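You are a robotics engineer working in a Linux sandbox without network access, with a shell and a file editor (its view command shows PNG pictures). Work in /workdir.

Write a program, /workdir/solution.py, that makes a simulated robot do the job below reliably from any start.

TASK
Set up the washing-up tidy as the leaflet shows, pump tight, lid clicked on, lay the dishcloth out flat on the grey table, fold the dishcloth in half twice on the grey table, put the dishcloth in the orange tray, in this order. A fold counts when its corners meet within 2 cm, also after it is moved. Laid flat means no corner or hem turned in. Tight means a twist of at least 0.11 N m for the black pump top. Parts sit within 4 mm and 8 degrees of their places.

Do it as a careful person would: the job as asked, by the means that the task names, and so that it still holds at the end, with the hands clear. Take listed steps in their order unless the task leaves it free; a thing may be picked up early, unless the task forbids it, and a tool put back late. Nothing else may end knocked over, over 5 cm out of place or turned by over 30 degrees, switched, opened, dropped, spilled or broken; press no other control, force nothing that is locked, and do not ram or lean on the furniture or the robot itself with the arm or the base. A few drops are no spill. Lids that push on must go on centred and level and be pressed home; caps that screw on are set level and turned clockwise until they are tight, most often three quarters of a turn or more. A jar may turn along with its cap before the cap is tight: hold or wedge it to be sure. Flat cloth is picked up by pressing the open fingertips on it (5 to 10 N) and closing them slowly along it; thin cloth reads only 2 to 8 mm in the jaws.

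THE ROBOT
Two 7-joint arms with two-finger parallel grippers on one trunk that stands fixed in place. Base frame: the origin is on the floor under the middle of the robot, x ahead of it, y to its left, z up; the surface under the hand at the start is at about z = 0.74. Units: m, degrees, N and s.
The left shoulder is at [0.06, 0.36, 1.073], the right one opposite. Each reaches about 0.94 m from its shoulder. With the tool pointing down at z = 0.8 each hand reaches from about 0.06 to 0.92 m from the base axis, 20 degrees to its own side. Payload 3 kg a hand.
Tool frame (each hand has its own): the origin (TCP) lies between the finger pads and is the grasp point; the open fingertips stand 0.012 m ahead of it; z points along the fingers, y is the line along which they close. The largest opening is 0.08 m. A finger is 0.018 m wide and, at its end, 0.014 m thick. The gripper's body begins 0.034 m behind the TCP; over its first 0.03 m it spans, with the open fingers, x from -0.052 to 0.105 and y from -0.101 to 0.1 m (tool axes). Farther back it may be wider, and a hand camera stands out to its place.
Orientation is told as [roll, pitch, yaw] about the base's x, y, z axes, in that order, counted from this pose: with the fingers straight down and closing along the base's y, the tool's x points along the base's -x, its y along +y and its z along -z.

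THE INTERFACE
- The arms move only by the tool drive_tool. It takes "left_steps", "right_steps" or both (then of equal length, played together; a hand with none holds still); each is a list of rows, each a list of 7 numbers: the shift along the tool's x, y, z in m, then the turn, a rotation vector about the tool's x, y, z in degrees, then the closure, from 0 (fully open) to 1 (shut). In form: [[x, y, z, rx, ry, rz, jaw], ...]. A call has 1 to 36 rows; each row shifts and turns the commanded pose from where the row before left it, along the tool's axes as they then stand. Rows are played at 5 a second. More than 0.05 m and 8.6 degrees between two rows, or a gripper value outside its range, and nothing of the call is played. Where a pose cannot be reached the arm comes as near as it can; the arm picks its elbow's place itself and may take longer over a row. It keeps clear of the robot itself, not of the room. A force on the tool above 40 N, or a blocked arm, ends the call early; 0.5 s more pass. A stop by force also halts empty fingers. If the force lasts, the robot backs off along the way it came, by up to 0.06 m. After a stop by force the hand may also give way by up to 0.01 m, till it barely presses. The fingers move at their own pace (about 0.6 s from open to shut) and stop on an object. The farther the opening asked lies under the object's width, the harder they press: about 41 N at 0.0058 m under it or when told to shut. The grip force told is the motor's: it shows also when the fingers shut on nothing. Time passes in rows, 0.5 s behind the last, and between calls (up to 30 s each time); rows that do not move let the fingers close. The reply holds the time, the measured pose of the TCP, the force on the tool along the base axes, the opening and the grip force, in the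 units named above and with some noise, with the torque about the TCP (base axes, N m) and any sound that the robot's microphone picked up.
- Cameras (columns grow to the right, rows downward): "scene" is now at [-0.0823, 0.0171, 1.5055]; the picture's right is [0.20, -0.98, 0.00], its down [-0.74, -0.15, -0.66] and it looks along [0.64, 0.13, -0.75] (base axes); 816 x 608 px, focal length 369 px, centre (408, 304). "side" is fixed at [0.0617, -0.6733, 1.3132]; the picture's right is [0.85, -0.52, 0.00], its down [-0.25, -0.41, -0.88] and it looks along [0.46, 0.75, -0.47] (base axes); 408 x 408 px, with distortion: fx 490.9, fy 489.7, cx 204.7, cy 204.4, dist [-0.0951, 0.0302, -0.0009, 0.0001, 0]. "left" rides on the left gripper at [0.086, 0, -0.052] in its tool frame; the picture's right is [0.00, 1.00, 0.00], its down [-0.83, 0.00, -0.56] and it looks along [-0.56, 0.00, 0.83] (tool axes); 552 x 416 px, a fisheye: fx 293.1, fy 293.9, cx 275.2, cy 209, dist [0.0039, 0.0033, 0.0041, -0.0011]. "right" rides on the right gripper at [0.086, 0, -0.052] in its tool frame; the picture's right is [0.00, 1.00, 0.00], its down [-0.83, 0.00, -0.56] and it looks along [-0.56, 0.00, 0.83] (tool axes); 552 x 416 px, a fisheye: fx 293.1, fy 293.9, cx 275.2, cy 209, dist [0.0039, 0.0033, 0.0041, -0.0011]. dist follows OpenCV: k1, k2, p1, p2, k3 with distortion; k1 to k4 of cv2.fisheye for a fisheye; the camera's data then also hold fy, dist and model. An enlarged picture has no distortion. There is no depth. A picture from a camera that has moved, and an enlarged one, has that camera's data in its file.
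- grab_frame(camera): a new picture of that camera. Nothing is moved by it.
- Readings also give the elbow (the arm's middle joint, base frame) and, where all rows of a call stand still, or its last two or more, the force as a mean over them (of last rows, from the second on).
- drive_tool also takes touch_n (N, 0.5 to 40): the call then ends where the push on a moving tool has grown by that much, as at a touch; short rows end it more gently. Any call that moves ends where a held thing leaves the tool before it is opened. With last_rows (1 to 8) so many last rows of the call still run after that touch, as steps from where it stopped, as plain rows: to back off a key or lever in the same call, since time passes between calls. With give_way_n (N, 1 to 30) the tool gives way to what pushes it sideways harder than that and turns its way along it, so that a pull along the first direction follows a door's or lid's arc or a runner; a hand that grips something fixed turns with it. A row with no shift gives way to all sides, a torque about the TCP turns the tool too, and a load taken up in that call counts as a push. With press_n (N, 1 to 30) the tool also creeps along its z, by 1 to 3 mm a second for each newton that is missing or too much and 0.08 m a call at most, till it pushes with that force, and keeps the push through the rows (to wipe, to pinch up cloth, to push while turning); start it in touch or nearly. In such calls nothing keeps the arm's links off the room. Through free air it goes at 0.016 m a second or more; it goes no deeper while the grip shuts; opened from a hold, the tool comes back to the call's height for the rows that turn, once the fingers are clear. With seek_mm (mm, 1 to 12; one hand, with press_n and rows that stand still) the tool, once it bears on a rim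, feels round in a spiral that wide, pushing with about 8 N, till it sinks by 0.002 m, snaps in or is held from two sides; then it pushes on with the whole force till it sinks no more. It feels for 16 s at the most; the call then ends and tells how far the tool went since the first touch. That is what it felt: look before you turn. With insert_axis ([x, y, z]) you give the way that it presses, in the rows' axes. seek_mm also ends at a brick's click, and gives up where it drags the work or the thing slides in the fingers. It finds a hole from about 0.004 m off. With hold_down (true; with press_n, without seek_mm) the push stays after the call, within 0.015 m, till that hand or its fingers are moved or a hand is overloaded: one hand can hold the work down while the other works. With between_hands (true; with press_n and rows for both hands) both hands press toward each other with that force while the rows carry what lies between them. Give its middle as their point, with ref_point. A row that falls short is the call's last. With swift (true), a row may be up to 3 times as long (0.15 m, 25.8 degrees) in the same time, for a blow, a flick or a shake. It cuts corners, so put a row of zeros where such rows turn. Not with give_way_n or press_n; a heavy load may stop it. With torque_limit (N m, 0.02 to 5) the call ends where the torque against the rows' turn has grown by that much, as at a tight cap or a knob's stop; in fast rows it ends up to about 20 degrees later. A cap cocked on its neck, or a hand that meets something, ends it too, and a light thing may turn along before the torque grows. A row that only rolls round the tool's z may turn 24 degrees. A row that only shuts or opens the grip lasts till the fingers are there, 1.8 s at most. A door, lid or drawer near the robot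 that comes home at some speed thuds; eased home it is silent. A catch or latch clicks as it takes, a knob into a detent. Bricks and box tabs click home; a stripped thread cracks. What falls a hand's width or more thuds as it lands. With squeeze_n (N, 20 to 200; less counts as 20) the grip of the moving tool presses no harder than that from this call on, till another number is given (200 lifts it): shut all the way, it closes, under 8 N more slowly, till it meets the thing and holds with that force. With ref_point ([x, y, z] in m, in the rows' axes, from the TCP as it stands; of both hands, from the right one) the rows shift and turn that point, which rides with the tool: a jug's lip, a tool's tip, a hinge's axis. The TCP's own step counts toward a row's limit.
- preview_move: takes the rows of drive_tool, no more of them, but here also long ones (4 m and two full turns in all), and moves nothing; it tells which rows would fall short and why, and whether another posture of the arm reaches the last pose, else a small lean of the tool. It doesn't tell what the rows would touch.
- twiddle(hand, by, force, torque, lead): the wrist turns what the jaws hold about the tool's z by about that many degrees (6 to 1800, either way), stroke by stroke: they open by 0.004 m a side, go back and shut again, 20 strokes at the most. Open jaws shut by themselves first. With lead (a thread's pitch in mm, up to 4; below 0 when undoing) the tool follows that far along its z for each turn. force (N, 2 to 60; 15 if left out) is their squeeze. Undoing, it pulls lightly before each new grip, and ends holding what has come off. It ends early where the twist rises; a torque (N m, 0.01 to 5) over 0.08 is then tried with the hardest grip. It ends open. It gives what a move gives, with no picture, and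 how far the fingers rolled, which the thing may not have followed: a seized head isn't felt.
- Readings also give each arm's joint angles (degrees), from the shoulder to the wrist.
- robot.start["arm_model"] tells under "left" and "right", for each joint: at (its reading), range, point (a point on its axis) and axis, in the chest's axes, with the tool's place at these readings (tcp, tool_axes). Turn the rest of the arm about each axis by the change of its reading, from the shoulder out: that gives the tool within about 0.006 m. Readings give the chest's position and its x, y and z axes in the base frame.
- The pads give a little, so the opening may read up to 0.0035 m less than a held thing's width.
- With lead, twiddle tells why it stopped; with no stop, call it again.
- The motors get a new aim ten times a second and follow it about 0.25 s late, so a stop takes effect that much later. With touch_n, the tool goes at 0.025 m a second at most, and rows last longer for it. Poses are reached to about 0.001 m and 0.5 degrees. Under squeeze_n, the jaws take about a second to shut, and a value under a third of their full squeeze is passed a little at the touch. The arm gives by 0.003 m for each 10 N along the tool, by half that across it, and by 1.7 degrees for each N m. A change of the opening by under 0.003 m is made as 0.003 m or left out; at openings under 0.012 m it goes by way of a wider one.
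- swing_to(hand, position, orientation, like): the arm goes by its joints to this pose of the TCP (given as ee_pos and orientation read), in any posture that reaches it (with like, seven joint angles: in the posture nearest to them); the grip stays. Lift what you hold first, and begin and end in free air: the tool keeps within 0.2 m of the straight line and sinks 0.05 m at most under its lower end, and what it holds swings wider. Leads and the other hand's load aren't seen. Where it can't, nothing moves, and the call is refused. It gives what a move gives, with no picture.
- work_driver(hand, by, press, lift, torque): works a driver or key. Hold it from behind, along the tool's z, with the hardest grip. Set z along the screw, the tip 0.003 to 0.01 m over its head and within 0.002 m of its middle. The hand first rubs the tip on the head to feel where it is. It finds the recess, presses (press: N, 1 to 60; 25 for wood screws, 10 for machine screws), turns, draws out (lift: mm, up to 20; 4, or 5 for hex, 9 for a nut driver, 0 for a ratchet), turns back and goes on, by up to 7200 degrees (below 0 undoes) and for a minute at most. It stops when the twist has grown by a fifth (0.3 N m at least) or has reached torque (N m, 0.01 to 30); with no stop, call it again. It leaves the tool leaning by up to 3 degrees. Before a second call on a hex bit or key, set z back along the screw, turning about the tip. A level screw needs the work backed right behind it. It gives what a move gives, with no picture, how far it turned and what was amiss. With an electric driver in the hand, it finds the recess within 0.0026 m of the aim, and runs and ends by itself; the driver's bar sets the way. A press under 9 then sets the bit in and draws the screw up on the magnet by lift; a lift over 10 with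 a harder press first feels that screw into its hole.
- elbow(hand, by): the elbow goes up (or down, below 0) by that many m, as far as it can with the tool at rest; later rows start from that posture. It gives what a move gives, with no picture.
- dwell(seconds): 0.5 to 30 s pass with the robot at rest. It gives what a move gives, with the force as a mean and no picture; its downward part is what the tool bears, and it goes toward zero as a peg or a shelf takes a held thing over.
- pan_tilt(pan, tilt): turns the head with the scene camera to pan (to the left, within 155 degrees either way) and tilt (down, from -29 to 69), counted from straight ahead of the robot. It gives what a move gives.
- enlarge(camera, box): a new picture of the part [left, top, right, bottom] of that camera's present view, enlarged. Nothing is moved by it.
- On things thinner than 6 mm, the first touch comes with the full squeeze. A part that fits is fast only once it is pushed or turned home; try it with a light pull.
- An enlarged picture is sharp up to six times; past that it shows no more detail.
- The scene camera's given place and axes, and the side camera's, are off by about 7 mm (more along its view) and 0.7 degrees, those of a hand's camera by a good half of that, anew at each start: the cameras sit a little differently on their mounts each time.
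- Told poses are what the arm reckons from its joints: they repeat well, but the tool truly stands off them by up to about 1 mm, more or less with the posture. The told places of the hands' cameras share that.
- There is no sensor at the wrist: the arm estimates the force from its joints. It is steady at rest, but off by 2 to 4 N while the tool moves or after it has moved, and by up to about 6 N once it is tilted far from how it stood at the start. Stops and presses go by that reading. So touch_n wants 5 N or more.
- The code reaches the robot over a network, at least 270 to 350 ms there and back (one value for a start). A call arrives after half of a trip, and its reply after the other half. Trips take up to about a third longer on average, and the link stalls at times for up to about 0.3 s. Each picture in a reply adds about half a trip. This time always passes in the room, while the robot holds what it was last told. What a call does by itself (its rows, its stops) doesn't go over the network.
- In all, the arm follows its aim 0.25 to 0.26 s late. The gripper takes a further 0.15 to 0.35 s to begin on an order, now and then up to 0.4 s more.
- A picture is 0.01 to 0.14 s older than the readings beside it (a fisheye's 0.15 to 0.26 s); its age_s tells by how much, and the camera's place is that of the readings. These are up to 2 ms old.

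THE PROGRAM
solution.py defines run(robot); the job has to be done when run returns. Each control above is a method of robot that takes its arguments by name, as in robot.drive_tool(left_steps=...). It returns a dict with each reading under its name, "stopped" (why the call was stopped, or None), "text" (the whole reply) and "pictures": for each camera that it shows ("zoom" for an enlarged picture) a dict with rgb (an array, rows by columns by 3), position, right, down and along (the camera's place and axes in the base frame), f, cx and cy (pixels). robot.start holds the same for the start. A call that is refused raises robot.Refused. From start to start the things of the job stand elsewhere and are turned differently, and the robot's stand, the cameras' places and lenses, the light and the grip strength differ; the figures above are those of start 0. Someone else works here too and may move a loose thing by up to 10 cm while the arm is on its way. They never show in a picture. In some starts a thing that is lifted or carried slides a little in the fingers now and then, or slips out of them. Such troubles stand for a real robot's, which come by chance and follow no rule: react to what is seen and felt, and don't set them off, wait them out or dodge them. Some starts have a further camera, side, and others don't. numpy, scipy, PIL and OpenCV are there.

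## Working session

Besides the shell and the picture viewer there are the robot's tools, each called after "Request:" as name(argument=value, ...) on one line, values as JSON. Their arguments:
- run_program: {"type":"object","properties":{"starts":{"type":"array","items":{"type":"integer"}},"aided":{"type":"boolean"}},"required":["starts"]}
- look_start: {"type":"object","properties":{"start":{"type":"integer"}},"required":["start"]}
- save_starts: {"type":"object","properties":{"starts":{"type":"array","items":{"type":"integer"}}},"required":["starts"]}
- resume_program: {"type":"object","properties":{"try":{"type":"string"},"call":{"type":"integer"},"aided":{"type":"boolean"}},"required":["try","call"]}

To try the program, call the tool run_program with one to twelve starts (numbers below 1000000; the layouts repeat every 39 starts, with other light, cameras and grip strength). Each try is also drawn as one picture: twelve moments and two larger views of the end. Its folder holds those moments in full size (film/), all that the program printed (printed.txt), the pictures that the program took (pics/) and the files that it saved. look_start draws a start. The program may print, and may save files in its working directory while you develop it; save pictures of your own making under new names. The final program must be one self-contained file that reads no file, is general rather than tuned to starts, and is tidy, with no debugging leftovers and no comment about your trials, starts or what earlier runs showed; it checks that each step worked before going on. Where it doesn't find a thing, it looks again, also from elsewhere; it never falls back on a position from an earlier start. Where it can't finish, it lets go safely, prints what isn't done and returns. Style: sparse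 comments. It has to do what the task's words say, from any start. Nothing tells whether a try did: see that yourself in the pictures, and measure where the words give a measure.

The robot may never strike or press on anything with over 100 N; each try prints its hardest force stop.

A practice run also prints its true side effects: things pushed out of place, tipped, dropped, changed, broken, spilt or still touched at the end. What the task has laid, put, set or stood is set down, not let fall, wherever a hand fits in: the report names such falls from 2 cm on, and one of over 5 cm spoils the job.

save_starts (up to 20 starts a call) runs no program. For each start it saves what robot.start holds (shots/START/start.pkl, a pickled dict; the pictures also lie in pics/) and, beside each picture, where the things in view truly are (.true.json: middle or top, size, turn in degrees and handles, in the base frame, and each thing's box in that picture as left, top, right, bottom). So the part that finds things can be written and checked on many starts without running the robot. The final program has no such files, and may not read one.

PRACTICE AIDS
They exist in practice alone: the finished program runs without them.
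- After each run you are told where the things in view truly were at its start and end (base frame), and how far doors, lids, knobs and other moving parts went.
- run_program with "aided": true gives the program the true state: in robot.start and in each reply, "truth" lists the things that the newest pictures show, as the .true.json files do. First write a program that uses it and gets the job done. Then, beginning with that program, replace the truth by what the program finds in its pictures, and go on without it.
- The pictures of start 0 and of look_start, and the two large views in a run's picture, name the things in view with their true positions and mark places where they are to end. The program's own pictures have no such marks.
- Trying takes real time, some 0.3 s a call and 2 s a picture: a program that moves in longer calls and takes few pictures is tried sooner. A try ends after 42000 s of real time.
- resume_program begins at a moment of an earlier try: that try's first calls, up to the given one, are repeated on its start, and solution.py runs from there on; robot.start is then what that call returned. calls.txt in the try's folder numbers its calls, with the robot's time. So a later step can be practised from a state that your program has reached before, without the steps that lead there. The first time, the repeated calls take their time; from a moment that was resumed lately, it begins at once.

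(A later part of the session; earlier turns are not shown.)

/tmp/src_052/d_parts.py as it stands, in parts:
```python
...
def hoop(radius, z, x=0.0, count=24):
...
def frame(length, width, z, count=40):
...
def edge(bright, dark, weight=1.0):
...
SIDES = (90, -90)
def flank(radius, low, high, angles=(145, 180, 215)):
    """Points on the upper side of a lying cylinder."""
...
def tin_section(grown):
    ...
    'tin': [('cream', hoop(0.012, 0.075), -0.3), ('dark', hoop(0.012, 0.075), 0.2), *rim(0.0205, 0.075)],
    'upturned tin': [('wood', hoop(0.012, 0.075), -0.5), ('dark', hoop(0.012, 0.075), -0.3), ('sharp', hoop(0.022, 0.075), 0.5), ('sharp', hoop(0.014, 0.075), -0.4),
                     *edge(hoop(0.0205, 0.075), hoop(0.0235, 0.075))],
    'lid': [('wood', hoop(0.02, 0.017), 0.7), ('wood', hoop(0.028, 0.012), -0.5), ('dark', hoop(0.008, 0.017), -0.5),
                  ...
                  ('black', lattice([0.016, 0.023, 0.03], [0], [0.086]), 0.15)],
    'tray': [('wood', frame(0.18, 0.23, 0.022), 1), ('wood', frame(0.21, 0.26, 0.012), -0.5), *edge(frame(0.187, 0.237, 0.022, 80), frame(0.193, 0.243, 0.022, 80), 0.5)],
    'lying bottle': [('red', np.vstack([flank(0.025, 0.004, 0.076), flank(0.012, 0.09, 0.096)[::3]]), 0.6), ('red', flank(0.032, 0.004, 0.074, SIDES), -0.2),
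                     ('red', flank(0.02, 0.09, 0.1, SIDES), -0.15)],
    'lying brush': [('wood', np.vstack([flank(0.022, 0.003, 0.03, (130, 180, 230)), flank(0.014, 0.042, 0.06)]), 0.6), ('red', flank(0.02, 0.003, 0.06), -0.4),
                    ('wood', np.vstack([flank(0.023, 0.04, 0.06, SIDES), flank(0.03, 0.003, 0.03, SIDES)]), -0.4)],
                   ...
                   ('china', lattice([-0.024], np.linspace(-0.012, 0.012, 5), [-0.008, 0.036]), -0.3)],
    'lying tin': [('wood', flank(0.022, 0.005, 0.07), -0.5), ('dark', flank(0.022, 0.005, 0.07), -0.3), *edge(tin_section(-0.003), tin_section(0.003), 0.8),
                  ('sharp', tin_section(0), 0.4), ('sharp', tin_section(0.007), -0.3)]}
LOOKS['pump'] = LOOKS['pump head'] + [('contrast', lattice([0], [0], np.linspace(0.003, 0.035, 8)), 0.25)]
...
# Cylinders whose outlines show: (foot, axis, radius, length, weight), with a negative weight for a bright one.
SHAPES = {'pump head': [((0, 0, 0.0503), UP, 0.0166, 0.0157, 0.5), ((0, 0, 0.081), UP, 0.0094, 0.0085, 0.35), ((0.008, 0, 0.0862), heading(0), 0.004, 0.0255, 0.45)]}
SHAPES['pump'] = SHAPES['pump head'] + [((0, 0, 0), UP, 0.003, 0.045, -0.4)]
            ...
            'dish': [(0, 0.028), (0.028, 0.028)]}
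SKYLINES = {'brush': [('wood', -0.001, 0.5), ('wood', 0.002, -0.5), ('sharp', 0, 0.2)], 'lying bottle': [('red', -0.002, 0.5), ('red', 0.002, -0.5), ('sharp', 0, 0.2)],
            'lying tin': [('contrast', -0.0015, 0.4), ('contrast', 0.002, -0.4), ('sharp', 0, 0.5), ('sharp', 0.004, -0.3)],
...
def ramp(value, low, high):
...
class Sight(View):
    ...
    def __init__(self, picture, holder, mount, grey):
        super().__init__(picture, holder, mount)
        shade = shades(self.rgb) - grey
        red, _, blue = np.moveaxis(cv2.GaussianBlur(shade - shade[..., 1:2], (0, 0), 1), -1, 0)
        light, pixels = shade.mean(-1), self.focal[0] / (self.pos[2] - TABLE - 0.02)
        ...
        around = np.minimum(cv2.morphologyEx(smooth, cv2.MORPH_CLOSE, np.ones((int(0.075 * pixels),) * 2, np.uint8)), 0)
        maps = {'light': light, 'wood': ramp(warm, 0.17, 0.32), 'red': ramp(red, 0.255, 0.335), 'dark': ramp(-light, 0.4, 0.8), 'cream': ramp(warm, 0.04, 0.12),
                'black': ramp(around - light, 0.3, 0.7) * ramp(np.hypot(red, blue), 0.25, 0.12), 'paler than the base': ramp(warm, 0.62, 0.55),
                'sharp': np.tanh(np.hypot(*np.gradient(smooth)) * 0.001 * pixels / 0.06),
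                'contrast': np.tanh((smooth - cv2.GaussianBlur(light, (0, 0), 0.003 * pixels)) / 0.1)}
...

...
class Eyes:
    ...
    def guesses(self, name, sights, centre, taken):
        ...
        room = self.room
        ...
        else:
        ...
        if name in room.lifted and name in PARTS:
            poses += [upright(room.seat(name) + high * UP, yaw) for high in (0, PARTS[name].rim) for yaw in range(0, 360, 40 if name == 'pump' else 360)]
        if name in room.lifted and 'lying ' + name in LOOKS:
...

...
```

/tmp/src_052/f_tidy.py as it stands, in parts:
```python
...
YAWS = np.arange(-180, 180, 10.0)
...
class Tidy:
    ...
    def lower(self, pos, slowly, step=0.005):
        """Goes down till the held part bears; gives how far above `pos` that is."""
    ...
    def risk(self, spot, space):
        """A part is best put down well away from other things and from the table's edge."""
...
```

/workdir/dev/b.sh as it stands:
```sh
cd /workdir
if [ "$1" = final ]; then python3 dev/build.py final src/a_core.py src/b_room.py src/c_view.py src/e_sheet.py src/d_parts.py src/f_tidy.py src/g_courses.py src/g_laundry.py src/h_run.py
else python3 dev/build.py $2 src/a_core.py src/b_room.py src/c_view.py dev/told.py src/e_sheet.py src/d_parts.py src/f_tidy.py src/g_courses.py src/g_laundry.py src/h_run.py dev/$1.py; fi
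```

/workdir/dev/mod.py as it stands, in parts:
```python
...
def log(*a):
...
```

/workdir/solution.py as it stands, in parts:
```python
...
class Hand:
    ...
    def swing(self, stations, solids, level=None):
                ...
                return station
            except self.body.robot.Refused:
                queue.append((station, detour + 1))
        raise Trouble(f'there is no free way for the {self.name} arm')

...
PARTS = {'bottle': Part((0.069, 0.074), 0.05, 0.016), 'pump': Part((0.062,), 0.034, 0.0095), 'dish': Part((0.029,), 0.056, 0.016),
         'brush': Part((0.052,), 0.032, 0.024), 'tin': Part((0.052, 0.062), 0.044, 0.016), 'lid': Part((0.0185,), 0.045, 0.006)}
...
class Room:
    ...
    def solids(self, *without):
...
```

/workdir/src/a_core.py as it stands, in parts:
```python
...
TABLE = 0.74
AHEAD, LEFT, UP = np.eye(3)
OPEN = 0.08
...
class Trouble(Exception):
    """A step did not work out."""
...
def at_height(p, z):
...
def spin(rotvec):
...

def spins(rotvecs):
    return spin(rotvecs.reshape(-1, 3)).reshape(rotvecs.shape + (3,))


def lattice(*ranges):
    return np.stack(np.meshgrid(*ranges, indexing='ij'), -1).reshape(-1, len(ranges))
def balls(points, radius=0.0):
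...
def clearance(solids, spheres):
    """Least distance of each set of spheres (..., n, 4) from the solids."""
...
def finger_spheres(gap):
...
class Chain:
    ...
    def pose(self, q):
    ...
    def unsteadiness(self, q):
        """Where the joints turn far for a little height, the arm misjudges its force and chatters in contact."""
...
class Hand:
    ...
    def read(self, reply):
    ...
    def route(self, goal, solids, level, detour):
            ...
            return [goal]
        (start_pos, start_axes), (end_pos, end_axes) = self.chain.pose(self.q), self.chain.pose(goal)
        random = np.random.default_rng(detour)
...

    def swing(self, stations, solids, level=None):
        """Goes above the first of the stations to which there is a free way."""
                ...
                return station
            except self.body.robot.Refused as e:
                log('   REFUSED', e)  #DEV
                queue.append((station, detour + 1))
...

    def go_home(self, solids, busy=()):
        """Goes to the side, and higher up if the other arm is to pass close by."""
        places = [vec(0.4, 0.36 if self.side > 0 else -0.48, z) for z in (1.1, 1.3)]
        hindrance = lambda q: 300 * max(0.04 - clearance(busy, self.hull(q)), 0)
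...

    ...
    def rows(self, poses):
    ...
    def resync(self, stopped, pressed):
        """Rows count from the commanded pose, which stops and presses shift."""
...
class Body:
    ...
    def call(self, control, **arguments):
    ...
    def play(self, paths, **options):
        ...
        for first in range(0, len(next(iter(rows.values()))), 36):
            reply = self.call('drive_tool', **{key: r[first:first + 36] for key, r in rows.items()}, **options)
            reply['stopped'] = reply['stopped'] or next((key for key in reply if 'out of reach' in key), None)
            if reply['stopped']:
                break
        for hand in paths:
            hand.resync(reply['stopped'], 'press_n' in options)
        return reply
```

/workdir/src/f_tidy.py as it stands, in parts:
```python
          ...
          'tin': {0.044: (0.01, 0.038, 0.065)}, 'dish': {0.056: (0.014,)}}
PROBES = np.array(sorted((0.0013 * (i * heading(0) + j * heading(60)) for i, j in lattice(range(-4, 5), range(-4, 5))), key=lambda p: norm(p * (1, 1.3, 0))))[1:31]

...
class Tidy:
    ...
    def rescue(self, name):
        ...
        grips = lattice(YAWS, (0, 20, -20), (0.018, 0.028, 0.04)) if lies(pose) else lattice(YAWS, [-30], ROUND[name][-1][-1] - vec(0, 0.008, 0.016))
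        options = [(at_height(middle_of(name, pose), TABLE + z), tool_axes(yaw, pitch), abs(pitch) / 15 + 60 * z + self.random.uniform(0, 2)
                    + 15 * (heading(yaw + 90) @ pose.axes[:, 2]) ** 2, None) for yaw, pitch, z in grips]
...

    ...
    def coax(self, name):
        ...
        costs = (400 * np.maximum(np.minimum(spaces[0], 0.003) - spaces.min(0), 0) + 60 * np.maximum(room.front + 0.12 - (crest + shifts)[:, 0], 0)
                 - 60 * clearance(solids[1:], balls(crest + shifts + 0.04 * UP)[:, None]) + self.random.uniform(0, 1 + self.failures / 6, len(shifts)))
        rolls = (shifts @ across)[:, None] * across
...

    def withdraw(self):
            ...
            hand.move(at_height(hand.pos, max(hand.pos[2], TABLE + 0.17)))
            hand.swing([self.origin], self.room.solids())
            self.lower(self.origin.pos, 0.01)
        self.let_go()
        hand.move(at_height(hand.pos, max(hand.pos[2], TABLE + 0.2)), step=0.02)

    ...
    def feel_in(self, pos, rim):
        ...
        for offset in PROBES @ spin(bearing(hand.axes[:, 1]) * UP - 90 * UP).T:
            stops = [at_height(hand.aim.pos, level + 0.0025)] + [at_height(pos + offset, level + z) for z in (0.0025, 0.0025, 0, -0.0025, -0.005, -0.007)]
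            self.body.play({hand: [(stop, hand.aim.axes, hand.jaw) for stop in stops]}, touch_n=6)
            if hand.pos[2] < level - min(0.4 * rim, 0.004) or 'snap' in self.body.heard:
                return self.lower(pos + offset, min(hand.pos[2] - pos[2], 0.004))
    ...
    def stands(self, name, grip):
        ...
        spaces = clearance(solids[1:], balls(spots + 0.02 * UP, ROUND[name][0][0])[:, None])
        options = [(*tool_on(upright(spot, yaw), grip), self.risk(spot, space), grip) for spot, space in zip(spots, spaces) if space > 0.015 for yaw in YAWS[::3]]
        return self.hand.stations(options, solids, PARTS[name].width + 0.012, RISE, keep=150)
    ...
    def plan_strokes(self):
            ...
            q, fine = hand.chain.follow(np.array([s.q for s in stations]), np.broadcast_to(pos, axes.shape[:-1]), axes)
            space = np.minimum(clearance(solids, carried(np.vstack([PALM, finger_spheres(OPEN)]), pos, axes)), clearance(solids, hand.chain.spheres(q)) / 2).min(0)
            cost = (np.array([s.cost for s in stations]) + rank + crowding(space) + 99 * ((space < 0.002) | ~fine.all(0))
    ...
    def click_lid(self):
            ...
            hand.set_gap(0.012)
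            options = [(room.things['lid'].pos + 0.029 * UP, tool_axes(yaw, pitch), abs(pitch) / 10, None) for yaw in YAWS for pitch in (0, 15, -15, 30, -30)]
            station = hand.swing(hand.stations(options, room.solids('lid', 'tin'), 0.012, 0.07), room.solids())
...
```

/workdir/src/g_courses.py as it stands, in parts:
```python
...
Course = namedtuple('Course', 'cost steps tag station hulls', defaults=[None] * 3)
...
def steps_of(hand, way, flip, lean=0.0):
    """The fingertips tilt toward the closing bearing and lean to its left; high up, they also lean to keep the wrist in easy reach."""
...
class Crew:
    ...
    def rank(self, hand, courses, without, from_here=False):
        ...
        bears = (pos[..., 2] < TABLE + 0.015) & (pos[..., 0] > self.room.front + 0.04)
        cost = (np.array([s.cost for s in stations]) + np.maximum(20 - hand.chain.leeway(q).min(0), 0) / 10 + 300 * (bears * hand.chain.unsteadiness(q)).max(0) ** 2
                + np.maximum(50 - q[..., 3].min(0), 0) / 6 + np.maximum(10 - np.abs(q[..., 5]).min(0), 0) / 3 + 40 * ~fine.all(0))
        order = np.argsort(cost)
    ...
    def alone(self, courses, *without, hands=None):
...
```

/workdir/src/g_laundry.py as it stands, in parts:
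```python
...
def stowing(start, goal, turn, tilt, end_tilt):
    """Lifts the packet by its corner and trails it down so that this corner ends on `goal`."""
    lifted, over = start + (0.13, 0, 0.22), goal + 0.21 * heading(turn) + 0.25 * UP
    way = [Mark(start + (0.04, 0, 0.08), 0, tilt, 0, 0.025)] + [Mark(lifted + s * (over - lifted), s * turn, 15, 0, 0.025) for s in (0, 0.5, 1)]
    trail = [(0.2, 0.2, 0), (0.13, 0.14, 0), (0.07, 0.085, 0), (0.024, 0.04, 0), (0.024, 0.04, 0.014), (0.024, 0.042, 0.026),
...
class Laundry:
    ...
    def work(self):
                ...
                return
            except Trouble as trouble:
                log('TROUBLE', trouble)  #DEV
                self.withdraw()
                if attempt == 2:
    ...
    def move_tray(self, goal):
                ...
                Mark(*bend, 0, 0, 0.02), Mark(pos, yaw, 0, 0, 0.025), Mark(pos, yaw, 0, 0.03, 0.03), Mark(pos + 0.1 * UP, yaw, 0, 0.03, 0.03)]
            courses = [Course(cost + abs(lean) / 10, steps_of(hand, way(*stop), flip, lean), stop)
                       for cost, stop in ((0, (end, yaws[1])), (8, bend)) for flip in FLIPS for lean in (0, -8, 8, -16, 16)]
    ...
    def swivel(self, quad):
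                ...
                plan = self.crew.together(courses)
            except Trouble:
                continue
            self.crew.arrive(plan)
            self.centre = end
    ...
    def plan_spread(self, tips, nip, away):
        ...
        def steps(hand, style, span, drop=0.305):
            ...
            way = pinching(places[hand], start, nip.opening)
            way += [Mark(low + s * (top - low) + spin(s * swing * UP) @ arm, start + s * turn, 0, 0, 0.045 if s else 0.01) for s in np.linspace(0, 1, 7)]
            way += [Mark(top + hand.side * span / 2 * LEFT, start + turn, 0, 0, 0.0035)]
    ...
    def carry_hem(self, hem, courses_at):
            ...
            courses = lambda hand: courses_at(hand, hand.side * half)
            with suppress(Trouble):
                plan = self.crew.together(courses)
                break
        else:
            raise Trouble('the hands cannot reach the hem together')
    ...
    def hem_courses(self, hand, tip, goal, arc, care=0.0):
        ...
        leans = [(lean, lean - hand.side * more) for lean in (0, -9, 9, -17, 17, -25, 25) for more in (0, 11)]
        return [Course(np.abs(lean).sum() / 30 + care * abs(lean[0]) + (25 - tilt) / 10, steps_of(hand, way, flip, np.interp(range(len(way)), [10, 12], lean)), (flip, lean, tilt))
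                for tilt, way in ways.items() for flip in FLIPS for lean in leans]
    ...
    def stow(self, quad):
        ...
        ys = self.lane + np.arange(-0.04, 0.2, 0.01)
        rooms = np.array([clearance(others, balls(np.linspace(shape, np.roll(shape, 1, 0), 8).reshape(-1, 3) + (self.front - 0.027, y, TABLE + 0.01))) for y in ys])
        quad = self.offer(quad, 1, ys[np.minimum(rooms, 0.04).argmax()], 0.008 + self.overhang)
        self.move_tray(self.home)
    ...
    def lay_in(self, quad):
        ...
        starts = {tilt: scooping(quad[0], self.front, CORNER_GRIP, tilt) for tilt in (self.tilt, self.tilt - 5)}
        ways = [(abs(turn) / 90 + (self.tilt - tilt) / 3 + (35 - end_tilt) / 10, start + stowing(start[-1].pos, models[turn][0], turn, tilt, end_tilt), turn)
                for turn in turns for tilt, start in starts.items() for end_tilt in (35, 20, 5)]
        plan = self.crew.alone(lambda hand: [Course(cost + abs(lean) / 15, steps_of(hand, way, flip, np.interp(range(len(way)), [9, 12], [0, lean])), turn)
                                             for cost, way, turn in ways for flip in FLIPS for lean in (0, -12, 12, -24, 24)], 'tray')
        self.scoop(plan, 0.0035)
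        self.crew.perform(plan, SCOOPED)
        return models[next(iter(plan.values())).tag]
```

```bash
cd /workdir && cat src/e_sheet.py | grep -v "#DEV"
```

```text
# ---------------------------------------------------------------- seeing the cloth

# The cloth's own frame has x along a short hem and y along a long one; corners are numbered anticlockwise.
CLOTH = vec(0.275, 0.33)
CORNERS = np.array([(0, 0), (1, 0), (1, 1), (0, 1)]) * CLOTH
Tip = namedtuple('Tip', 'pos inward fill misfit')


def soft(depth):
    return np.clip(depth / 0.003 + 0.5, 0, 1)


def plaid(points):
    """Greenness of the cloth at points of its own frame: 1 in the checks, 0 beside it."""
    inside = soft(CLOTH / 2 - np.abs(points - CLOTH / 2)).prod(-1)
    check = soft(np.abs(wrap(points - (0.002, 0.0313), vec(0.0346, 0.0341))) - 0.0037).prod(-1)
    return (inside * (0.26 + 0.74 * check)).astype(np.float32)


def patch(number, along, inward):
    """The pattern on a grid that is counted from one of the corners."""
    return plaid(CORNERS[number] + along[:, None, None] * heading(90 * number)[:2] + inward[:, None] * heading(90 * number + 90)[:2])


def sides_of(quad):
    return norm(np.roll(quad, -1, 0) - quad)


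def matched(quad, model):
    """The same corners, in the order of the model's."""
    return min((np.roll(quad, n, 0) for n in range(4)), key=lambda q: norm(q - q.mean(0) - model + model.mean(0)).sum())


class Outline:
    """The cloth as seen from above, in a level picture of 1 mm pixels."""
    STEP = 0.001

    def __init__(self, view, centre):
        self.grid = ground_grid(at_height(centre, TABLE + 0.003), 0.3, self.STEP)
        red, green, blue = np.log(cv2.GaussianBlur(view.sample(self.grid), (0, 0), 0.9) + 6).transpose(2, 0, 1)
        tint, warmth = green - (red + blue) / 2, green - red
        grey = (np.abs(tint - 0.015) < 0.05) & (np.abs(warmth) < 0.25) & (green > 3.5)
        if grey.any():
            tint, warmth = tint - np.median(tint[grey]), warmth - np.median(warmth[grey])
        checks = cv2.morphologyEx(((tint > 0.17) & (warmth > 0.15)).astype(np.uint8), cv2.MORPH_OPEN, disc(1))
        if checks.sum() < 2000:
            raise Trouble('the dishcloth is not in view')
        mask = cv2.dilate(checks, disc(10)) & (tint > 0.05) & (warmth > 0.03)
        mask = cv2.morphologyEx(cv2.morphologyEx(mask, cv2.MORPH_CLOSE, disc(4)), cv2.MORPH_OPEN, disc(2))
        contour = max(cv2.findContours(mask, cv2.RETR_EXTERNAL, cv2.CHAIN_APPROX_NONE)[0], key=cv2.contourArea)
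        self.mask = cv2.drawContours(np.zeros_like(mask), [contour], 0, 1, -1)
        self.green = (np.clip(tint / np.median(tint[checks > 0]), 0, 1) * cv2.dilate(self.mask, disc(3))).astype(np.float32)
        self.index = contour[:, 0, 1], contour[:, 0, 0]
        self.edge = self.grid[self.index]
        self.share = self.mask.sum() * self.STEP ** 2 / CLOTH.prod()
        self.centre = self.grid[self.mask > 0].mean(0)
        self.whole = view.shows(self.edge) and 0 < contour.min() and contour.max() < len(mask) - 1

    def at(self, points):
        pixels = ((self.grid[0, 0] - points) / self.STEP).astype(np.float32)
        return cv2.remap(self.green, pixels[..., 1], pixels[..., 0], cv2.INTER_LINEAR)

    def spheres(self):
        return balls(self.grid[::25, ::25][self.mask[::25, ::25] > 0] + 0.008 * UP, 0.02)

    def corner(self, pos, inward):
        """How unlike a corner of the cloth this place is, and the place and bisector that fit best."""
        line, search = np.arange(-10, 53) * self.STEP, np.arange(-20, 59) * self.STEP
        weight = (1 / (1 + (np.hypot(*np.meshgrid(line, line)) / 0.05) ** 4)).astype(np.float32)
        patches = [patch(number, line, line) for number in range(4)]
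        found = []
        for angle in inward + np.arange(-24, 25, 3):
            a, b = heading(angle - 45), heading(angle + 45)
            seen = self.at(pos + search[:, None, None] * a + search[None, :, None] * b)
            for pattern in patches + [p.T.copy() for p in patches]:
                misfit, _, (j, i), _ = cv2.minMaxLoc(cv2.matchTemplate(seen, pattern, cv2.TM_SQDIFF, mask=weight))
                found.append((np.sqrt(max(misfit, 0) / (weight ** 2).sum()), pos + (search[i] - line[0]) * a + (search[j] - line[0]) * b, angle))
        return min(found, key=lambda f: f[0])

    def tips(self):
        kernel = disc(20).astype(np.float32)
        fill = cv2.filter2D(self.mask.astype(np.float32), -1, kernel / kernel.sum())[self.index]
        tips = []
        for i in np.flatnonzero((fill <= ndimage.minimum_filter1d(fill, 31, mode='wrap')) & (fill < 0.44)):
            pos = self.edge[i]
            if all(norm(pos - tip.pos) > 0.015 for tip in tips):
                inward = bearing(self.grid[(self.mask > 0) & (norm(self.grid - pos) < 0.025)].mean(0) - pos)
                misfit, *fitted = self.corner(pos, inward)
                tips.append(Tip(*(fitted if misfit < 0.2 else (pos, inward)), fill[i], misfit))
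        return tips

    def border(self):
        """The outline in even steps, anticlockwise, with its direction and how unlike a hem the cloth is there."""
        smooth = ndimage.gaussian_filter1d(self.edge, 4, axis=0, mode='wrap')
        smooth = smooth[::1 if np.cross(smooth, np.roll(smooth, -1, 0))[:, 2].sum() > 0 else -1]
        along = np.r_[0, np.cumsum(norm(np.diff(smooth, axis=0)))]
        line = np.stack([np.interp(np.arange(0, along[-1], self.STEP), along, c) for c in smooth.T], -1)
        ahead = unit(ndimage.gaussian_filter1d(line, 7, axis=0, order=1, mode='wrap'))
        strip = line[:, None] + np.arange(-11, 44)[:, None] * self.STEP * np.cross(UP, ahead)[:, None]
        seen = self.at(np.pad(strip, ((20, 19), (0, 0), (0, 0)), mode='wrap'))
        patterns = [patch(number, np.arange(first, first + 40) * self.STEP, np.arange(-6, 38) * self.STEP) for number in range(4) for first in range(100, 134, 2)]
        misfit = np.min([cv2.matchTemplate(seen, pattern, cv2.TM_SQDIFF).min(1) for pattern in patterns], 0)
        return line, ahead, np.sqrt(np.maximum(misfit, 0) / patterns[0].size)

    def hems(self):
        """Pairs of tips, clockwise, that may be the two ends of one hem, the likeliest first."""
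        tips, (line, ahead, misfit) = self.tips(), self.border()
        places = np.array([norm(line - tip.pos).argmin() for tip in tips])
        dents = np.maximum(wrap(bearing(ahead) - bearing(np.roll(ahead, -1, 0))), 0) / 100
        pairs = []
        for first, place in zip(tips, places):
            steps = (places - place) % len(line)
            for second, count in zip(tips, steps):
                if 150 < count < 380 and norm(first.pos - second.pos) > 0.125:
                    arc = np.arange(place + 20, place + count - 20) % len(line)
                    kinks = sum(0.44 - tip.fill for tip, n in zip(tips, steps) if 15 < n < count - 15)
                    ends = np.sort([(tip.misfit, tip.fill) for tip in (first, second)], 0) * [(3, 3), (5, 22)]
                    score = 13 - ends.sum() - 12 * np.minimum(misfit[arc], 0.3).mean() - dents[arc].sum() - 3 * kinks - 0.023 * max(250 - count, 0)
                    pairs.append((score, second, first))
        return [pair[1:] for pair in sorted(pairs, key=lambda pair: -pair[0])]

    def quad(self):
        """Where straight lines fitted to the four sides meet: near left, near right, far right, far left."""
        rect = cv2.boxPoints(cv2.minAreaRect((self.edge[:, :2] * 1000).astype(np.float32))) / 1000
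        lines = []
        for a, b in zip(rect, np.roll(rect, -1, 0)):
            along = unit(b - a)
            out = vec(along[1], -along[0])
            s, d = (self.edge[:, :2] - a) @ along / norm(b - a), (self.edge[:, :2] - a) @ out
            side = (s > 0.15) & (s < 0.85) & (np.abs(d) < 0.04)
            slope, offset = np.polyfit(s[side], d[side], 1) if side.sum() > 20 else (0, 0)
            lines.append((a + offset * out, b - a + slope * out))
        quad = np.array([vec(p + u * np.linalg.solve(np.c_[u, -v], q - p)[0], TABLE) for (p, u), (q, v) in zip(lines, lines[1:] + lines[:1])])
        quad = quad[np.argsort(bearing(quad - quad.mean(0)))]
        return np.roll(quad, -(np.roll(quad, -1, 0) - quad)[:, 1].argmin(), 0)

    def near_side(self):
        """The quad, narrowed to where its near side really is straight."""
        quad = self.quad()
        along = unit(quad[1] - quad[0])
        offsets = self.edge - quad[0]
        reach = (offsets @ along)[np.abs(offsets @ np.cross(UP, along)) < 0.008]
        return np.clip([reach.min(initial=1), reach.max(initial=0)], 0, sides_of(quad)[0])

    def flaw(self):
        """The worst of the signs that the cloth is not flat, each as a share of what passes."""
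        quad, (line, _, misfit) = self.quad(), self.border()
        inward = bearing(unit(np.roll(quad, 1, 0) - quad) + unit(np.roll(quad, -1, 0) - quad))
        signs = [(1 - self.share) / 0.05, np.abs(np.sort(sides_of(quad)) - np.repeat(CLOTH, 2)).max() / 0.008,
                 misfit[norm(line[:, None] - quad).min(1) > 0.035].max() / 0.23, *(self.corner(*c)[0] / 0.15 for c in zip(quad, inward))]
        return max(signs)
```

```bash
cd /workdir && cp solution.py /tmp/before_wrap.py && python3 - <<'E'
def sub(path, a, b):
    path='src/'+path; s=open(path).read(); assert s.count(a)==1,(path,a,s.count(a)); open(path,'w').write(s.replace(a,b))
def brk(path, left, right, indent):
    sub(path, left+' '+right, left+'\n'+' '*indent+right)
D='d_parts.py'
sub(D,"""('dark', hoop(0.012, 0.075), -0.3), ('sharp', hoop(0.022, 0.075), 0.5), ('sharp', hoop(0.014, 0.075), -0.4),
                     *edge(""","""('dark', hoop(0.012, 0.075), -0.3), ('sharp', hoop(0.022, 0.075), 0.5),
                     ('sharp', hoop(0.014, 0.075), -0.4), *edge(""")
brk(D,"('wood', frame(0.21, 0.26, 0.012), -0.5),","*edge(frame(0.187",13)
sub(D,"""[::3]]), 0.6), ('red', flank(0.032, 0.004, 0.074, SIDES), -0.2),
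                     ('red',""","""[::3]]), 0.6),
                     ('red', flank(0.032, 0.004, 0.074, SIDES), -0.2), ('red',""")
brk(D,"flank(0.014, 0.042, 0.06)]), 0.6),","('red', flank(0.02, 0.003",20)
sub(D,""" -0.3), *edge(tin_section(-0.003), tin_section(0.003), 0.8),
                  ('sharp',""",""" -0.3),
                  *edge(tin_section(-0.003), tin_section(0.003), 0.8), ('sharp',""")
brk(D,"UP, 0.0094, 0.0085, 0.35),","((0.008",24)
brk(D,"('wood', 0.002, -0.5), ('sharp', 0, 0.2)],","'lying bottle'",12)
sub(D,""" 'dark': ramp(-light, 0.4, 0.8), 'cream': ramp(warm, 0.04, 0.12),
                'black': ramp(around - light, 0.3, 0.7) * ramp(np.hypot(red, blue), 0.25, 0.12), 'paler""",""" 'dark': ramp(-light, 0.4, 0.8),
                'cream': ramp(warm, 0.04, 0.12), 'black': ramp(around - light, 0.3, 0.7) * ramp(np.hypot(red, blue), 0.25, 0.12),
                'paler""")
brk(D,"for high in (0, PARTS[name].rim)","for yaw",22)
brk('e_sheet.py',"np.arange(-6, 38) * self.STEP)","for number",20)
F='f_tidy.py'
brk(F,"lattice(range(-4, 5), range(-4, 5))),","key=",25)
brk(F,"balls(crest + shifts + 0.04 * UP)[:, None])","+ self.random",17)
brk(F,"[at_height(pos + offset, level + z)","for z in",69)
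brk(F,"self.risk(spot, space), grip)","for spot, space in zip(spots, spaces) if",19)
brk(F,"finger_spheres(OPEN)]), pos, axes)),","clearance(solids, hand",31)
brk(F,"abs(pitch) / 10, None)","for yaw in YAWS for pitch in (0, 15",23)
sub('g_courses.py',""" / 10 + 300 * (bears * hand.chain.unsteadiness(q)).max(0) ** 2
                + np.maximum(50 - q[..., 3].min(0), 0) / 6 + np""",""" / 10
                + 300 * (bears * hand.chain.unsteadiness(q)).max(0) ** 2 + np.maximum(50 - q[..., 3].min(0), 0) / 6
                + np""")
G='g_laundry.py'
brk(G,"0.045 if s else 0.01)","for s in",20)
brk(G,"+ (25 - tilt) / 10,","steps_of(hand",23)
E
sh dev/b.sh final; python3 -c "
import ast;print('same code:',ast.dump(ast.parse(open('/tmp/before_wrap.py').read()))==ast.dump(ast.parse(open('solution.py').read())))"
python3 - <<'E'
def sub(path, a, b):
    path='src/'+path; s=open(path).read(); assert s.count(a)==1,(path,a,s.count(a)); open(path,'w').write(s.replace(a,b))
G='g_laundry.py'
sub(G,"""        rooms = np.array([clearance(others, balls(np.linspace(shape, np.roll(shape, 1, 0), 8).reshape(-1, 3) + (self.front - 0.027, y, TABLE + 0.01))) for y in ys])
""","""        hems = np.linspace(shape, np.roll(shape, 1, 0), 8).reshape(-1, 3)
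        rooms = np.array([clearance(others, balls(hems + (self.front - 0.027, y, TABLE + 0.01))) for y in ys])
""")
sub(G,"""(35 - end_tilt) / 10, start + stowing(start[-1].pos, models[turn][0], turn, tilt, end_tilt), turn)
                for turn in turns for tilt, start in starts.items() for end_tilt in (35, 20, 5)]
        plan = self.crew.alone(lambda hand: [Course(cost + abs(lean) / 15, steps_of(hand, way, flip, np.interp(range(len(way)), [9, 12], [0, lean])), turn)
                                             for cost, way, turn in ways for flip in FLIPS for lean in (0, -12, 12, -24, 24)], 'tray')
""","""(35 - end_tilt) / 10,
                 start + stowing(start[-1].pos, models[turn][0], turn, tilt, end_tilt), turn)
                for turn in turns for tilt, start in starts.items() for end_tilt in (35, 20, 5)]
        courses = lambda hand: [Course(cost + abs(lean) / 15, steps_of(hand, way, flip, np.interp(range(len(way)), [9, 12], [0, lean])), turn)
                                for cost, way, turn in ways for flip in FLIPS for lean in (0, -12, 12, -24, 24)]
        plan = self.crew.alone(courses, 'tray')
""")
sub(G,"""            except Trouble as trouble:
                log('TROUBLE', trouble)  #DEV
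                tugs, misses""","""            except Trouble:
                log('TROUBLE', sys.exc_info()[1])  #DEV
                tugs, misses""")
sub('f_tidy.py',"""            stops = [at_height(hand.aim.pos, level + 0.0025)] + [at_height(pos + offset, level + z)
                                                                     for z in (0.0025, 0.0025, 0, -0.0025, -0.005, -0.007)]
""","""            stops = [at_height(hand.aim.pos, level + 0.0025)]
            stops += [at_height(pos + offset, level + z) for z in (0.0025, 0.0025, 0, -0.0025, -0.005, -0.007)]
""")
sub('f_tidy.py',"""            hand.swing([self.origin], self.room.solids())
            self.lower(self.origin.pos, 0.01)
""","""            with suppress(Trouble):
                hand.swing([self.origin], self.room.solids())
            self.lower(at_height(hand.aim.pos, self.origin.pos[2]), 0.01)
""")
A='a_core.py'
sub(A,"""def spins(rotvecs):
    return spin(rotvecs.reshape(-1, 3)).reshape(rotvecs.shape + (3,))


""","")
sub(A,"(start_pos, start_axes), (end_pos, end_axes) = self.chain.pose(self.q), self.chain.pose(goal)","(start_pos, start_axes), end_pos = self.chain.pose(self.q), self.chain.pose(goal)[0]")
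sub(A,"""            reply = self.call('drive_tool', **{key: r[first:first + 36] for key, r in rows.items()}, **options)
            reply['stopped']""","""            try:
                reply = self.call('drive_tool', **{key: r[first:first + 36] for key, r in rows.items()}, **options)
            except self.robot.Refused as refusal:
                for hand in paths:
                    hand.resync(True, False)
                raise Trouble(f'a move was refused: {refusal}')
            reply['stopped']""")
sub(A,"""            except self.body.robot.Refused as e:
                log('   REFUSED', e)  #DEV""","""            except self.body.robot.Refused:
                log('   REFUSED', sys.exc_info()[1])  #DEV""")
E
grep -n "spins(" dev/*.py | grep -v "^dev/mod" | head -3; sh dev/b.sh r_mix mod; (cd dev; S=4017 timeout 400 python3 p4.py 0 x | tail -3 | cut -c1-200; timeout 200 python3 p5.py 5 | cut -c1-300); sh dev/b.sh final; awk 'length($0)>150' solution.py; python3 -c "import solution"; grep -n "#" solution.py | grep -v "# ----" | cut -c1-170; tail -22 solution.py
```

```text
same code: True
dev/cl1.py:63:def spins(v):
dev/cl1.py:71:    axes = spins(lean[..., None] * heading(inward)) @ spins(tilt[..., None] * heading(inward + 90)) @ spins((inward + flip)[..., None] * UP) @ tool_axes(0)
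dev/cl1.py:74:    return spins(300 * excess[..., None] * unit(np.cross(wrist, UP))) @ axes
The tidy is set up and the folded dishcloth is in the tray.
corners apart 0 mm, open 0.00
84.71287155151367
5 0.34 0.60 0.33 t 320 cpu 10 T | both 8.6 (-90,(9,-2),0) (90,(0,11),12) apart 0.020 |    inset 40 | M | F | both 4.5 (-90,(0,-11),25) (90,(0,0),25) apart 0.032 |    inset 40 | F | both 6.1 (-90,(-9,-9),25) (90,(0,11),25) apart 0.008 |    inset 27 | S
5 0.34 0.60 0.275 t 150 cpu 4 T | both 6.2 (-90,(9,-2),25) (90,(-9,2),25) apart 0.024 |    inset 40 | M | W | both 1.3 -120 0 apart 0.074 | !!! end
14:GIVE = 0.00045  # m per N that the arm yields downward
221:        # Of the two shoulder postures with the same elbow, take the one whose upper arm is not rolled over.
468:# Round parts as stacked cylinders (radius, from, to) on their own z axis; the pump's spout lies along its x.
479:# In the leaflet's order: the heights to grip each part at, its width there, and how much higher it stands on the rim of its seat.
549:CLEAR_SIGHT = unit(vec(-0.375, 0, 0.927))  # middle of what a hand camera sees past the fingers
620:# The cloth's own frame has x along a short hem and y along a long one; corners are numbered anticlockwise.
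803:# How each thing looks: (map, points in the thing's frame, weight).
833:# Cylinders whose outlines show: (foot, axis, radius, length, weight), with a negative weight for a bright one.
837:# Turned parts as (height, radius), and the maps that tell their skylines: (map, distance outside the skyline, weight).
1219:# The widths by which a lying part can be held, and where along it.
1494:        # A pump that stays cocked on the neck comes level under the grips that screw it down.
1643:# A way is a list of marks; the jaws close along the bearing `closing`, and `pace` is the length of a row.
1794:# How to pinch a corner: how far inside it, at what angle to its bisector, and from what opening.
1799:NARROWEST = 0.056  # half the least distance between the two grips
1800:SCOOPED = 9  # steps in a scoop
1866:        # A table close to the robot leaves less room for a tilted hand.
2158:            # What droops shows less overhang than it has.
2186:        # An arm has put its elbow elsewhere than planned.
                                for cost, way, turn in ways for flip in FLIPS for lean in (0, -12, 12, -24, 24)]
        plan = self.crew.alone(courses, 'tray')
        self.scoop(plan, 0.0035)
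        self.crew.perform(plan, SCOOPED)
        return models[next(iter(plan.values())).tag]


def run(robot):
    body, room = Body(robot), Room()
    eyes = Eyes(body, room)
    jobs = {'setting up the tidy': Tidy, 'laying out, folding and stowing the dishcloth': Laundry}
    try:
        eyes.explore()
        for job, worker in list(jobs.items()):
            worker(body, room, eyes).work()
            del jobs[job]
        print('The tidy is set up and the folded dishcloth is in the tray.')
    except (Trouble, robot.Refused) as trouble:
        print(f'Not done: {"; ".join(jobs)} ({trouble}).')
    for hand in (body.left, body.right):
        with suppress(Trouble):
            hand.park(room.solids())
```

Request:
run_program(starts=[351,353,357,361,366,368])

```text
start 351: the program ran to its end; ended at 953 s after 424 calls; force stops 0; side effects: none; picture: runs/055_start351/film.png
truly, at the start (base frame, m): tidy base middle [0.737, 0.398, 0.751], turned 91.0 degrees; brown soap bottle middle [0.527, 0.503, 0.789], turned 24.0 degrees; brush dish middle [0.478, 0.295, 0.754], turned 95.0 degrees; steel tin middle [0.61, 0.525, 0.777], turned -11.0 degrees; round pot brush middle [0.485, 0.383, 0.772], turned 107.0 degrees; black pump top middle [0.606, 0.327, 0.754], turned -64.0 degrees; wooden tin lid middle [0.639, 0.242, 0.748], turned -25.0 degrees; dishcloth middle [0.654, 0.066, 0.756], its own corners [[0.624, 0.073, 0.741], [0.607, 0.003, 0.748], [0.685, -0.021, 0.741], [0.691, 0.191, 0.741]], 28% lying open; grey table top [0.748, 0.14, 0.74], turned -90.0 degrees; tray top [0.556, -0.181, 0.744], turned -96.0 degrees; pump block middle [0.589, 0.421, 0.768], turned -72.0 degrees; orange tray middle [0.556, -0.181, 0.751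], turned -96.0 degrees
truly, at the end (base frame, m): tidy base middle [0.736, 0.398, 0.751], turned 90.0 degrees; brown soap bottle middle [0.736, 0.328, 0.795], turned -180.0 degrees; brush dish middle [0.737, 0.399, 0.76], turned -175.0 degrees; steel tin middle [0.736, 0.469, 0.783], turned -41.0 degrees; round pot brush middle [0.736, 0.399, 0.782], turned 137.0 degrees; black pump top middle [0.745, 0.328, 0.827], turned 89.0 degrees; wooden tin lid middle [0.736, 0.469, 0.823], turned 15.0 degrees; dishcloth middle [0.547, -0.172, 0.748], its own corners [[0.477, -0.099, 0.752], [0.472, -0.1, 0.746], [0.473, -0.099, 0.748], [0.476, -0.096, 0.751]], 26% lying open; grey table top [0.748, 0.14, 0.74], turned -90.0 degrees; tray top [0.554, -0.181, 0.744], turned -96.0 degrees; pump block middle [0.589, 0.421, 0.768], turned -72.0 degrees
The tidy is set up and the folded dishcloth is in the tray.

start 353: the program ran to its end; ended at 966 s after 429 calls; force stops 1, the hardest at 40 N; side effects: none; picture: runs/055_start353/film.png
truly, at the start (base frame, m): tidy base middle [0.664, 0.339, 0.751], turned -96.0 degrees; brown soap bottle middle [0.444, 0.458, 0.789], turned 160.0 degrees; brush dish middle [0.369, 0.359, 0.754], turned -142.0 degrees; steel tin middle [0.556, 0.473, 0.777], turned -24.0 degrees; round pot brush middle [0.386, 0.167, 0.772], turned -106.0 degrees; black pump top middle [0.487, 0.263, 0.754], turned -42.0 degrees; wooden tin lid middle [0.337, 0.253, 0.748], turned -122.0 degrees; dishcloth middle [0.565, 0.037, 0.757], its own corners [[0.536, 0.033, 0.741], [0.512, -0.031, 0.762], [0.579, -0.066, 0.741], [0.676, 0.149, 0.741]], 35% lying open; grey table top [0.648, 0.09, 0.74], turned -90.0 degrees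; tray top [0.625, -0.176, 0.744], turned -104.0 degrees; pump block middle [0.536, 0.373, 0.768], turned -77.0 degrees; tidy leaflet middle [0.871, 0.286, 0.873], turned -86.0 degrees; orange tray middle [0.625, -0.176, 0.751], turned -104.0 degrees
truly, at the end (base frame, m): tidy base middle [0.663, 0.339, 0.751], turned -96.0 degrees; brown soap bottle middle [0.67, 0.407, 0.795], turned -51.0 degrees; brush dish middle [0.664, 0.338, 0.76], turned 75.0 degrees; steel tin middle [0.654, 0.27, 0.783], turned -33.0 degrees; round pot brush middle [0.664, 0.338, 0.782], turned -137.0 degrees; black pump top middle [0.662, 0.409, 0.827], turned -100.0 degrees; wooden tin lid middle [0.654, 0.27, 0.823], turned -42.0 degrees; dishcloth middle [0.618, -0.168, 0.748], its own corners [[0.551, -0.089, 0.75], [0.558, -0.082, 0.745], [0.554, -0.084, 0.748], [0.561, -0.081, 0.749]], 27% lying open; grey table top [0.648, 0.09, 0.74], turned -90.0 degrees; tray top [0.624, -0.178, 0.744], turned -105.0 degrees; pump block middle [0.536, 0.373, 0.768], turned -77.0 degrees; drip stand insert middle [0.774, -0.635, 0.937], turned -90.0 degrees; drip stand middle [0.779, -0.635, 0.926], turned -90.0 degrees
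The tidy is set up and the folded dishcloth is in the tray.

start 357: the program ran to its end; ended at 1823 s after 818 calls; force stops 0; side effects: none; picture: runs/055_start357/film.png
truly, at the start (base frame, m): tidy base middle [0.712, 0.293, 0.751], turned 89.0 degrees; brown soap bottle middle [0.718, 0.522, 0.789], turned 74.0 degrees; brush dish middle [0.611, 0.445, 0.754], turned 25.0 degrees; steel tin middle [0.447, 0.201, 0.777], turned -145.0 degrees; round pot brush middle [0.613, 0.196, 0.772], turned -21.0 degrees; black pump top middle [0.418, 0.46, 0.754], turned 96.0 degrees; wooden tin lid middle [0.605, 0.279, 0.748], turned -152.0 degrees; dishcloth middle [0.592, 0.031, 0.759], its own corners [[0.576, 0.046, 0.741], [0.542, -0.019, 0.768], [0.567, -0.038, 0.808], [0.712, 0.112, 0.745]], 21% lying open; grey table top [0.698, 0.09, 0.74], turned -90.0 degrees; tray top [0.551, -0.172, 0.744], turned -82.0 degrees; pump block middle [0.527, 0.359, 0.768], turned -111.0 degrees; orange tray middle [0.551, -0.172, 0.751], turned -82.0 degrees
truly, at the end (base frame, m): tidy base middle [0.71, 0.291, 0.751], turned 88.0 degrees; brown soap bottle middle [0.707, 0.222, 0.795], turned -161.0 degrees; brush dish middle [0.709, 0.291, 0.76], turned -146.0 degrees; steel tin middle [0.712, 0.363, 0.783], turned -75.0 degrees; round pot brush middle [0.707, 0.291, 0.782], turned -22.0 degrees; black pump top middle [0.715, 0.222, 0.827], turned 87.0 degrees; wooden tin lid middle [0.712, 0.363, 0.823], turned -113.0 degrees; dishcloth middle [0.458, -0.02, 0.746], its own corners [[0.627, 0.098, 0.744], [0.521, -0.08, 0.762], [0.336, -0.173, 0.742], [0.324, 0.098, 0.714]], 69% lying open; grey table top [0.698, 0.09, 0.74],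 turned -90.0 degrees; tray top [0.55, -0.173, 0.744], turned -83.0 degrees; pump block middle [0.527, 0.359, 0.768], turned -111.0 degrees
Not done: laying out, folding and stowing the dishcloth (the dishcloth does not slide to the edge of the table).

start 361: the program ran to its end; ended at 905 s after 400 calls; force stops 0; side effects: none; picture: runs/055_start361/film.png
truly, at the start (base frame, m): tidy base middle [0.68, 0.413, 0.751], turned -90.0 degrees; brown soap bottle middle [0.567, 0.46, 0.789], turned 0.0 degrees; brush dish middle [0.511, 0.246, 0.754], turned -95.0 degrees; steel tin middle [0.5, 0.351, 0.777], turned -94.0 degrees; round pot brush middle [0.474, 0.457, 0.772], turned -112.0 degrees; black pump top middle [0.57, 0.336, 0.791], turned -66.0 degrees; wooden tin lid middle [0.333, 0.266, 0.748], turned -1.0 degrees; dishcloth middle [0.57, 0.122, 0.756], its own corners [[0.524, 0.118, 0.741], [0.516, 0.036, 0.773], [0.576, 0.04, 0.741], [0.58, 0.194, 0.751]], 30% lying open; grey table top [0.648, 0.14, 0.74], turned -90.0 degrees; tray top [0.569, -0.138, 0.744], turned -90.0 degrees; orange tray middle [0.569, -0.138, 0.751], turned -90.0 degrees; pump block middle [0.578, 0.339, 0.768], turned -66.0 degrees
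truly, at the end (base frame, m): tidy base middle [0.681, 0.413, 0.751], turned -90.0 degrees; brown soap bottle middle [0.681, 0.483, 0.795], turned 128.0 degrees; brush dish middle [0.682, 0.413, 0.76], turned 45.0 degrees; steel tin middle [0.682, 0.343, 0.783], turned -64.0 degrees; round pot brush middle [0.683, 0.414, 0.782], turned -102.0 degrees; black pump top middle [0.672, 0.484, 0.827], turned -92.0 degrees; wooden tin lid middle [0.682, 0.343, 0.823], turned 79.0 degrees; dishcloth middle [0.56, -0.13, 0.748], its own corners [[0.478, -0.068, 0.75], [0.482, -0.064, 0.745], [0.482, -0.063, 0.747], [0.481, -0.065, 0.75]], 26% lying open; grey table top [0.648, 0.14, 0.74], turned -90.0 degrees; tray top [0.569, -0.139, 0.744], turned -90.0 degrees; pump block middle [0.578, 0.339, 0.768], turned -66.0 degrees; drip stand insert middle [0.774, -0.585, 0.937], turned -90.0 degrees; drip stand middle [0.779, -0.585, 0.926], turned -90.0 degrees
The tidy is set up and the folded dishcloth is in the tray.

start 366: the program ran to its end; ended at 972 s after 429 calls; force stops 0; side effects: none; picture: runs/055_start366/film.png
truly, at the start (base frame, m): tidy base middle [0.658, 0.422, 0.751], turned 93.0 degrees; brown soap bottle middle [0.677, 0.209, 0.789], turned 122.0 degrees; brush dish middle [0.359, 0.453, 0.754], turned -62.0 degrees; steel tin middle [0.353, 0.243, 0.777], turned -118.0 degrees; round pot brush middle [0.458, 0.33, 0.772], turned 173.0 degrees; black pump top middle [0.531, 0.362, 0.791], turned -72.0 degrees; wooden tin lid middle [0.568, 0.229, 0.748], turned -129.0 degrees; dishcloth middle [0.588, -0.006, 0.758], its own corners [[0.544, 0.007, 0.741], [0.516, -0.059, 0.758], [0.601, -0.106, 0.745], [0.689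, 0.097, 0.741]], 32% lying open; grey table top [0.648, 0.09, 0.74], turned -90.0 degrees; tray top [0.559, -0.179, 0.744], turned -90.0 degrees; pump block middle [0.54, 0.365, 0.768], turned -72.0 degrees; orange tray middle [0.559, -0.179, 0.751], turned -90.0 degrees; tidy leaflet middle [0.862, 0.232, 0.873], turned -93.0 degrees
truly, at the end (base frame, m): tidy base middle [0.657, 0.422, 0.751], turned 92.0 degrees; brown soap bottle middle [0.661, 0.351, 0.795], turned 112.0 degrees; brush dish middle [0.657, 0.421, 0.76], turned 18.0 degrees; steel tin middle [0.653, 0.492, 0.783], turned 141.0 degrees; round pot brush middle [0.657, 0.42, 0.782], turned 162.0 degrees; black pump top middle [0.67, 0.351, 0.827], turned 91.0 degrees; wooden tin lid middle [0.653, 0.492, 0.823], turned -110.0 degrees; dishcloth middle [0.55, -0.175, 0.748], its own corners [[0.474, -0.109, 0.752], [0.465, -0.113, 0.745], [0.467, -0.11, 0.75], [0.471, -0.108, 0.75]], 27% lying open; grey table top [0.648, 0.09, 0.74], turned -90.0 degrees; tray top [0.559, -0.181, 0.744], turned -91.0 degrees; pump block middle [0.54, 0.365, 0.768], turned -72.0 degrees; drip stand insert middle [0.774, -0.635, 0.937], turned -90.0 degrees; drip stand middle [0.779, -0.635, 0.926], turned -90.0 degrees
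The tidy is set up and the folded dishcloth is in the tray.

start 368: the program ran to its end; ended at 1146 s after 516 calls; force stops 0; side effects: none; picture: runs/055_start368/film.png
truly, at the start (base frame, m): tidy base middle [0.679, 0.396, 0.751], turned 104.0 degrees; brown soap bottle middle [0.528, 0.462, 0.789], turned -7.0 degrees; brush dish middle [0.318, 0.277, 0.754], turned -31.0 degrees; steel tin middle [0.395, 0.102, 0.777], turned -40.0 degrees; round pot brush middle [0.444, 0.361, 0.772], turned 146.0 degrees; black pump top middle [0.482, 0.205, 0.754], turned 92.0 degrees; wooden tin lid middle [0.649, 0.222, 0.748], turned -105.0 degrees; dishcloth middle [0.573, 0.032, 0.757], its own corners [[0.546, 0.046, 0.741], [0.51, -0.003, 0.765], [0.583, -0.063, 0.742], [0.655, 0.14, 0.744]], 30% lying open; grey table top [0.648, 0.09, 0.74], turned -90.0 degrees; tray top [0.549, -0.167, 0.744], turned -94.0 degrees; pump block middle [0.557, 0.357, 0.768], turned -89.0 degrees; orange tray middle [0.549, -0.167, 0.751], turned -94.0 degrees; tidy leaflet middle [0.879, 0.274, 0.873], turned -93.0 degrees
truly, at the end (base frame, m): tidy base middle [0.679, 0.396, 0.751], turned 104.0 degrees; brown soap bottle middle [0.695, 0.329, 0.795], turned 107.0 degrees; brush dish middle [0.679, 0.396, 0.76], turned 120.0 degrees; steel tin middle [0.662, 0.463, 0.783], turned -122.0 degrees; round pot brush middle [0.678, 0.397, 0.782], turned 157.0 degrees; black pump top middle [0.703, 0.331, 0.827], turned 104.0 degrees; wooden tin lid middle [0.662, 0.463, 0.823], turned -64.0 degrees; dishcloth middle [0.542, -0.156, 0.748], its own corners [[0.467, -0.086, 0.751], [0.469, -0.086, 0.745], [0.467, -0.087, 0.749], [0.469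, -0.082, 0.751]], 26% lying open; grey table top [0.648, 0.09, 0.74], turned -90.0 degrees; tray top [0.55, -0.165, 0.744], turned -94.0 degrees; pump block middle [0.557, 0.357, 0.768], turned -89.0 degrees; drip stand insert middle [0.774, -0.635, 0.937], turned -90.0 degrees; drip stand middle [0.779, -0.635, 0.926], turned -90.0 degrees
The tidy is set up and the folded dishcloth is in the tray.
```

```bash
cd /workdir && ls runs/055_start357 && python3 - <<'E'
import cv2,glob,numpy as np
fs=sorted(glob.glob('runs/055_start357/pics/*_zoom.png'))
print(len(fs),[f.split('/')[-1][:3] for f in fs])
fs=[f for f in fs if int(f.split('/')[-1][:3])>225][:60]
ims=[]
for f in fs:
    im=cv2.resize(cv2.imread(f)[40:-40,40:-40],(200,200),interpolation=cv2.INTER_AREA); cv2.putText(im,f.split('/')[-1][:3],(3,16),0,.55,(0,255,255),2); ims.append(im)
ims+=[0*ims[0]]*(-len(ims)%10)
cv2.imwrite('/tmp/v.png',np.vstack([np.hstack(ims[i:i+10]) for i in range(0,len(ims),10)]))
E
```

```text
calls.txt
film
film.png
pics
printed.txt
solution.py
77 ['003', '006', '008', '011', '014', '016', '059', '062', '064', '321', '323', '325', '339', '341', '360', '377', '384', '399', '407', '414', '421', '435', '446', '453', '461', '474', '482', '489', '504', '521', '528', '535', '542', '549', '551', '559', '561', '563', '565', '574', '581', '597', '604', '611', '618', '633', '640', '648', '661', '678', '685', '692', '699', '706', '708', '716', '718', '720', '722', '731', '738', '754', '761', '768', '783', '790', '797', '810', '827', '834', '841', '848', '855', '857', '864', '867', '879']
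```

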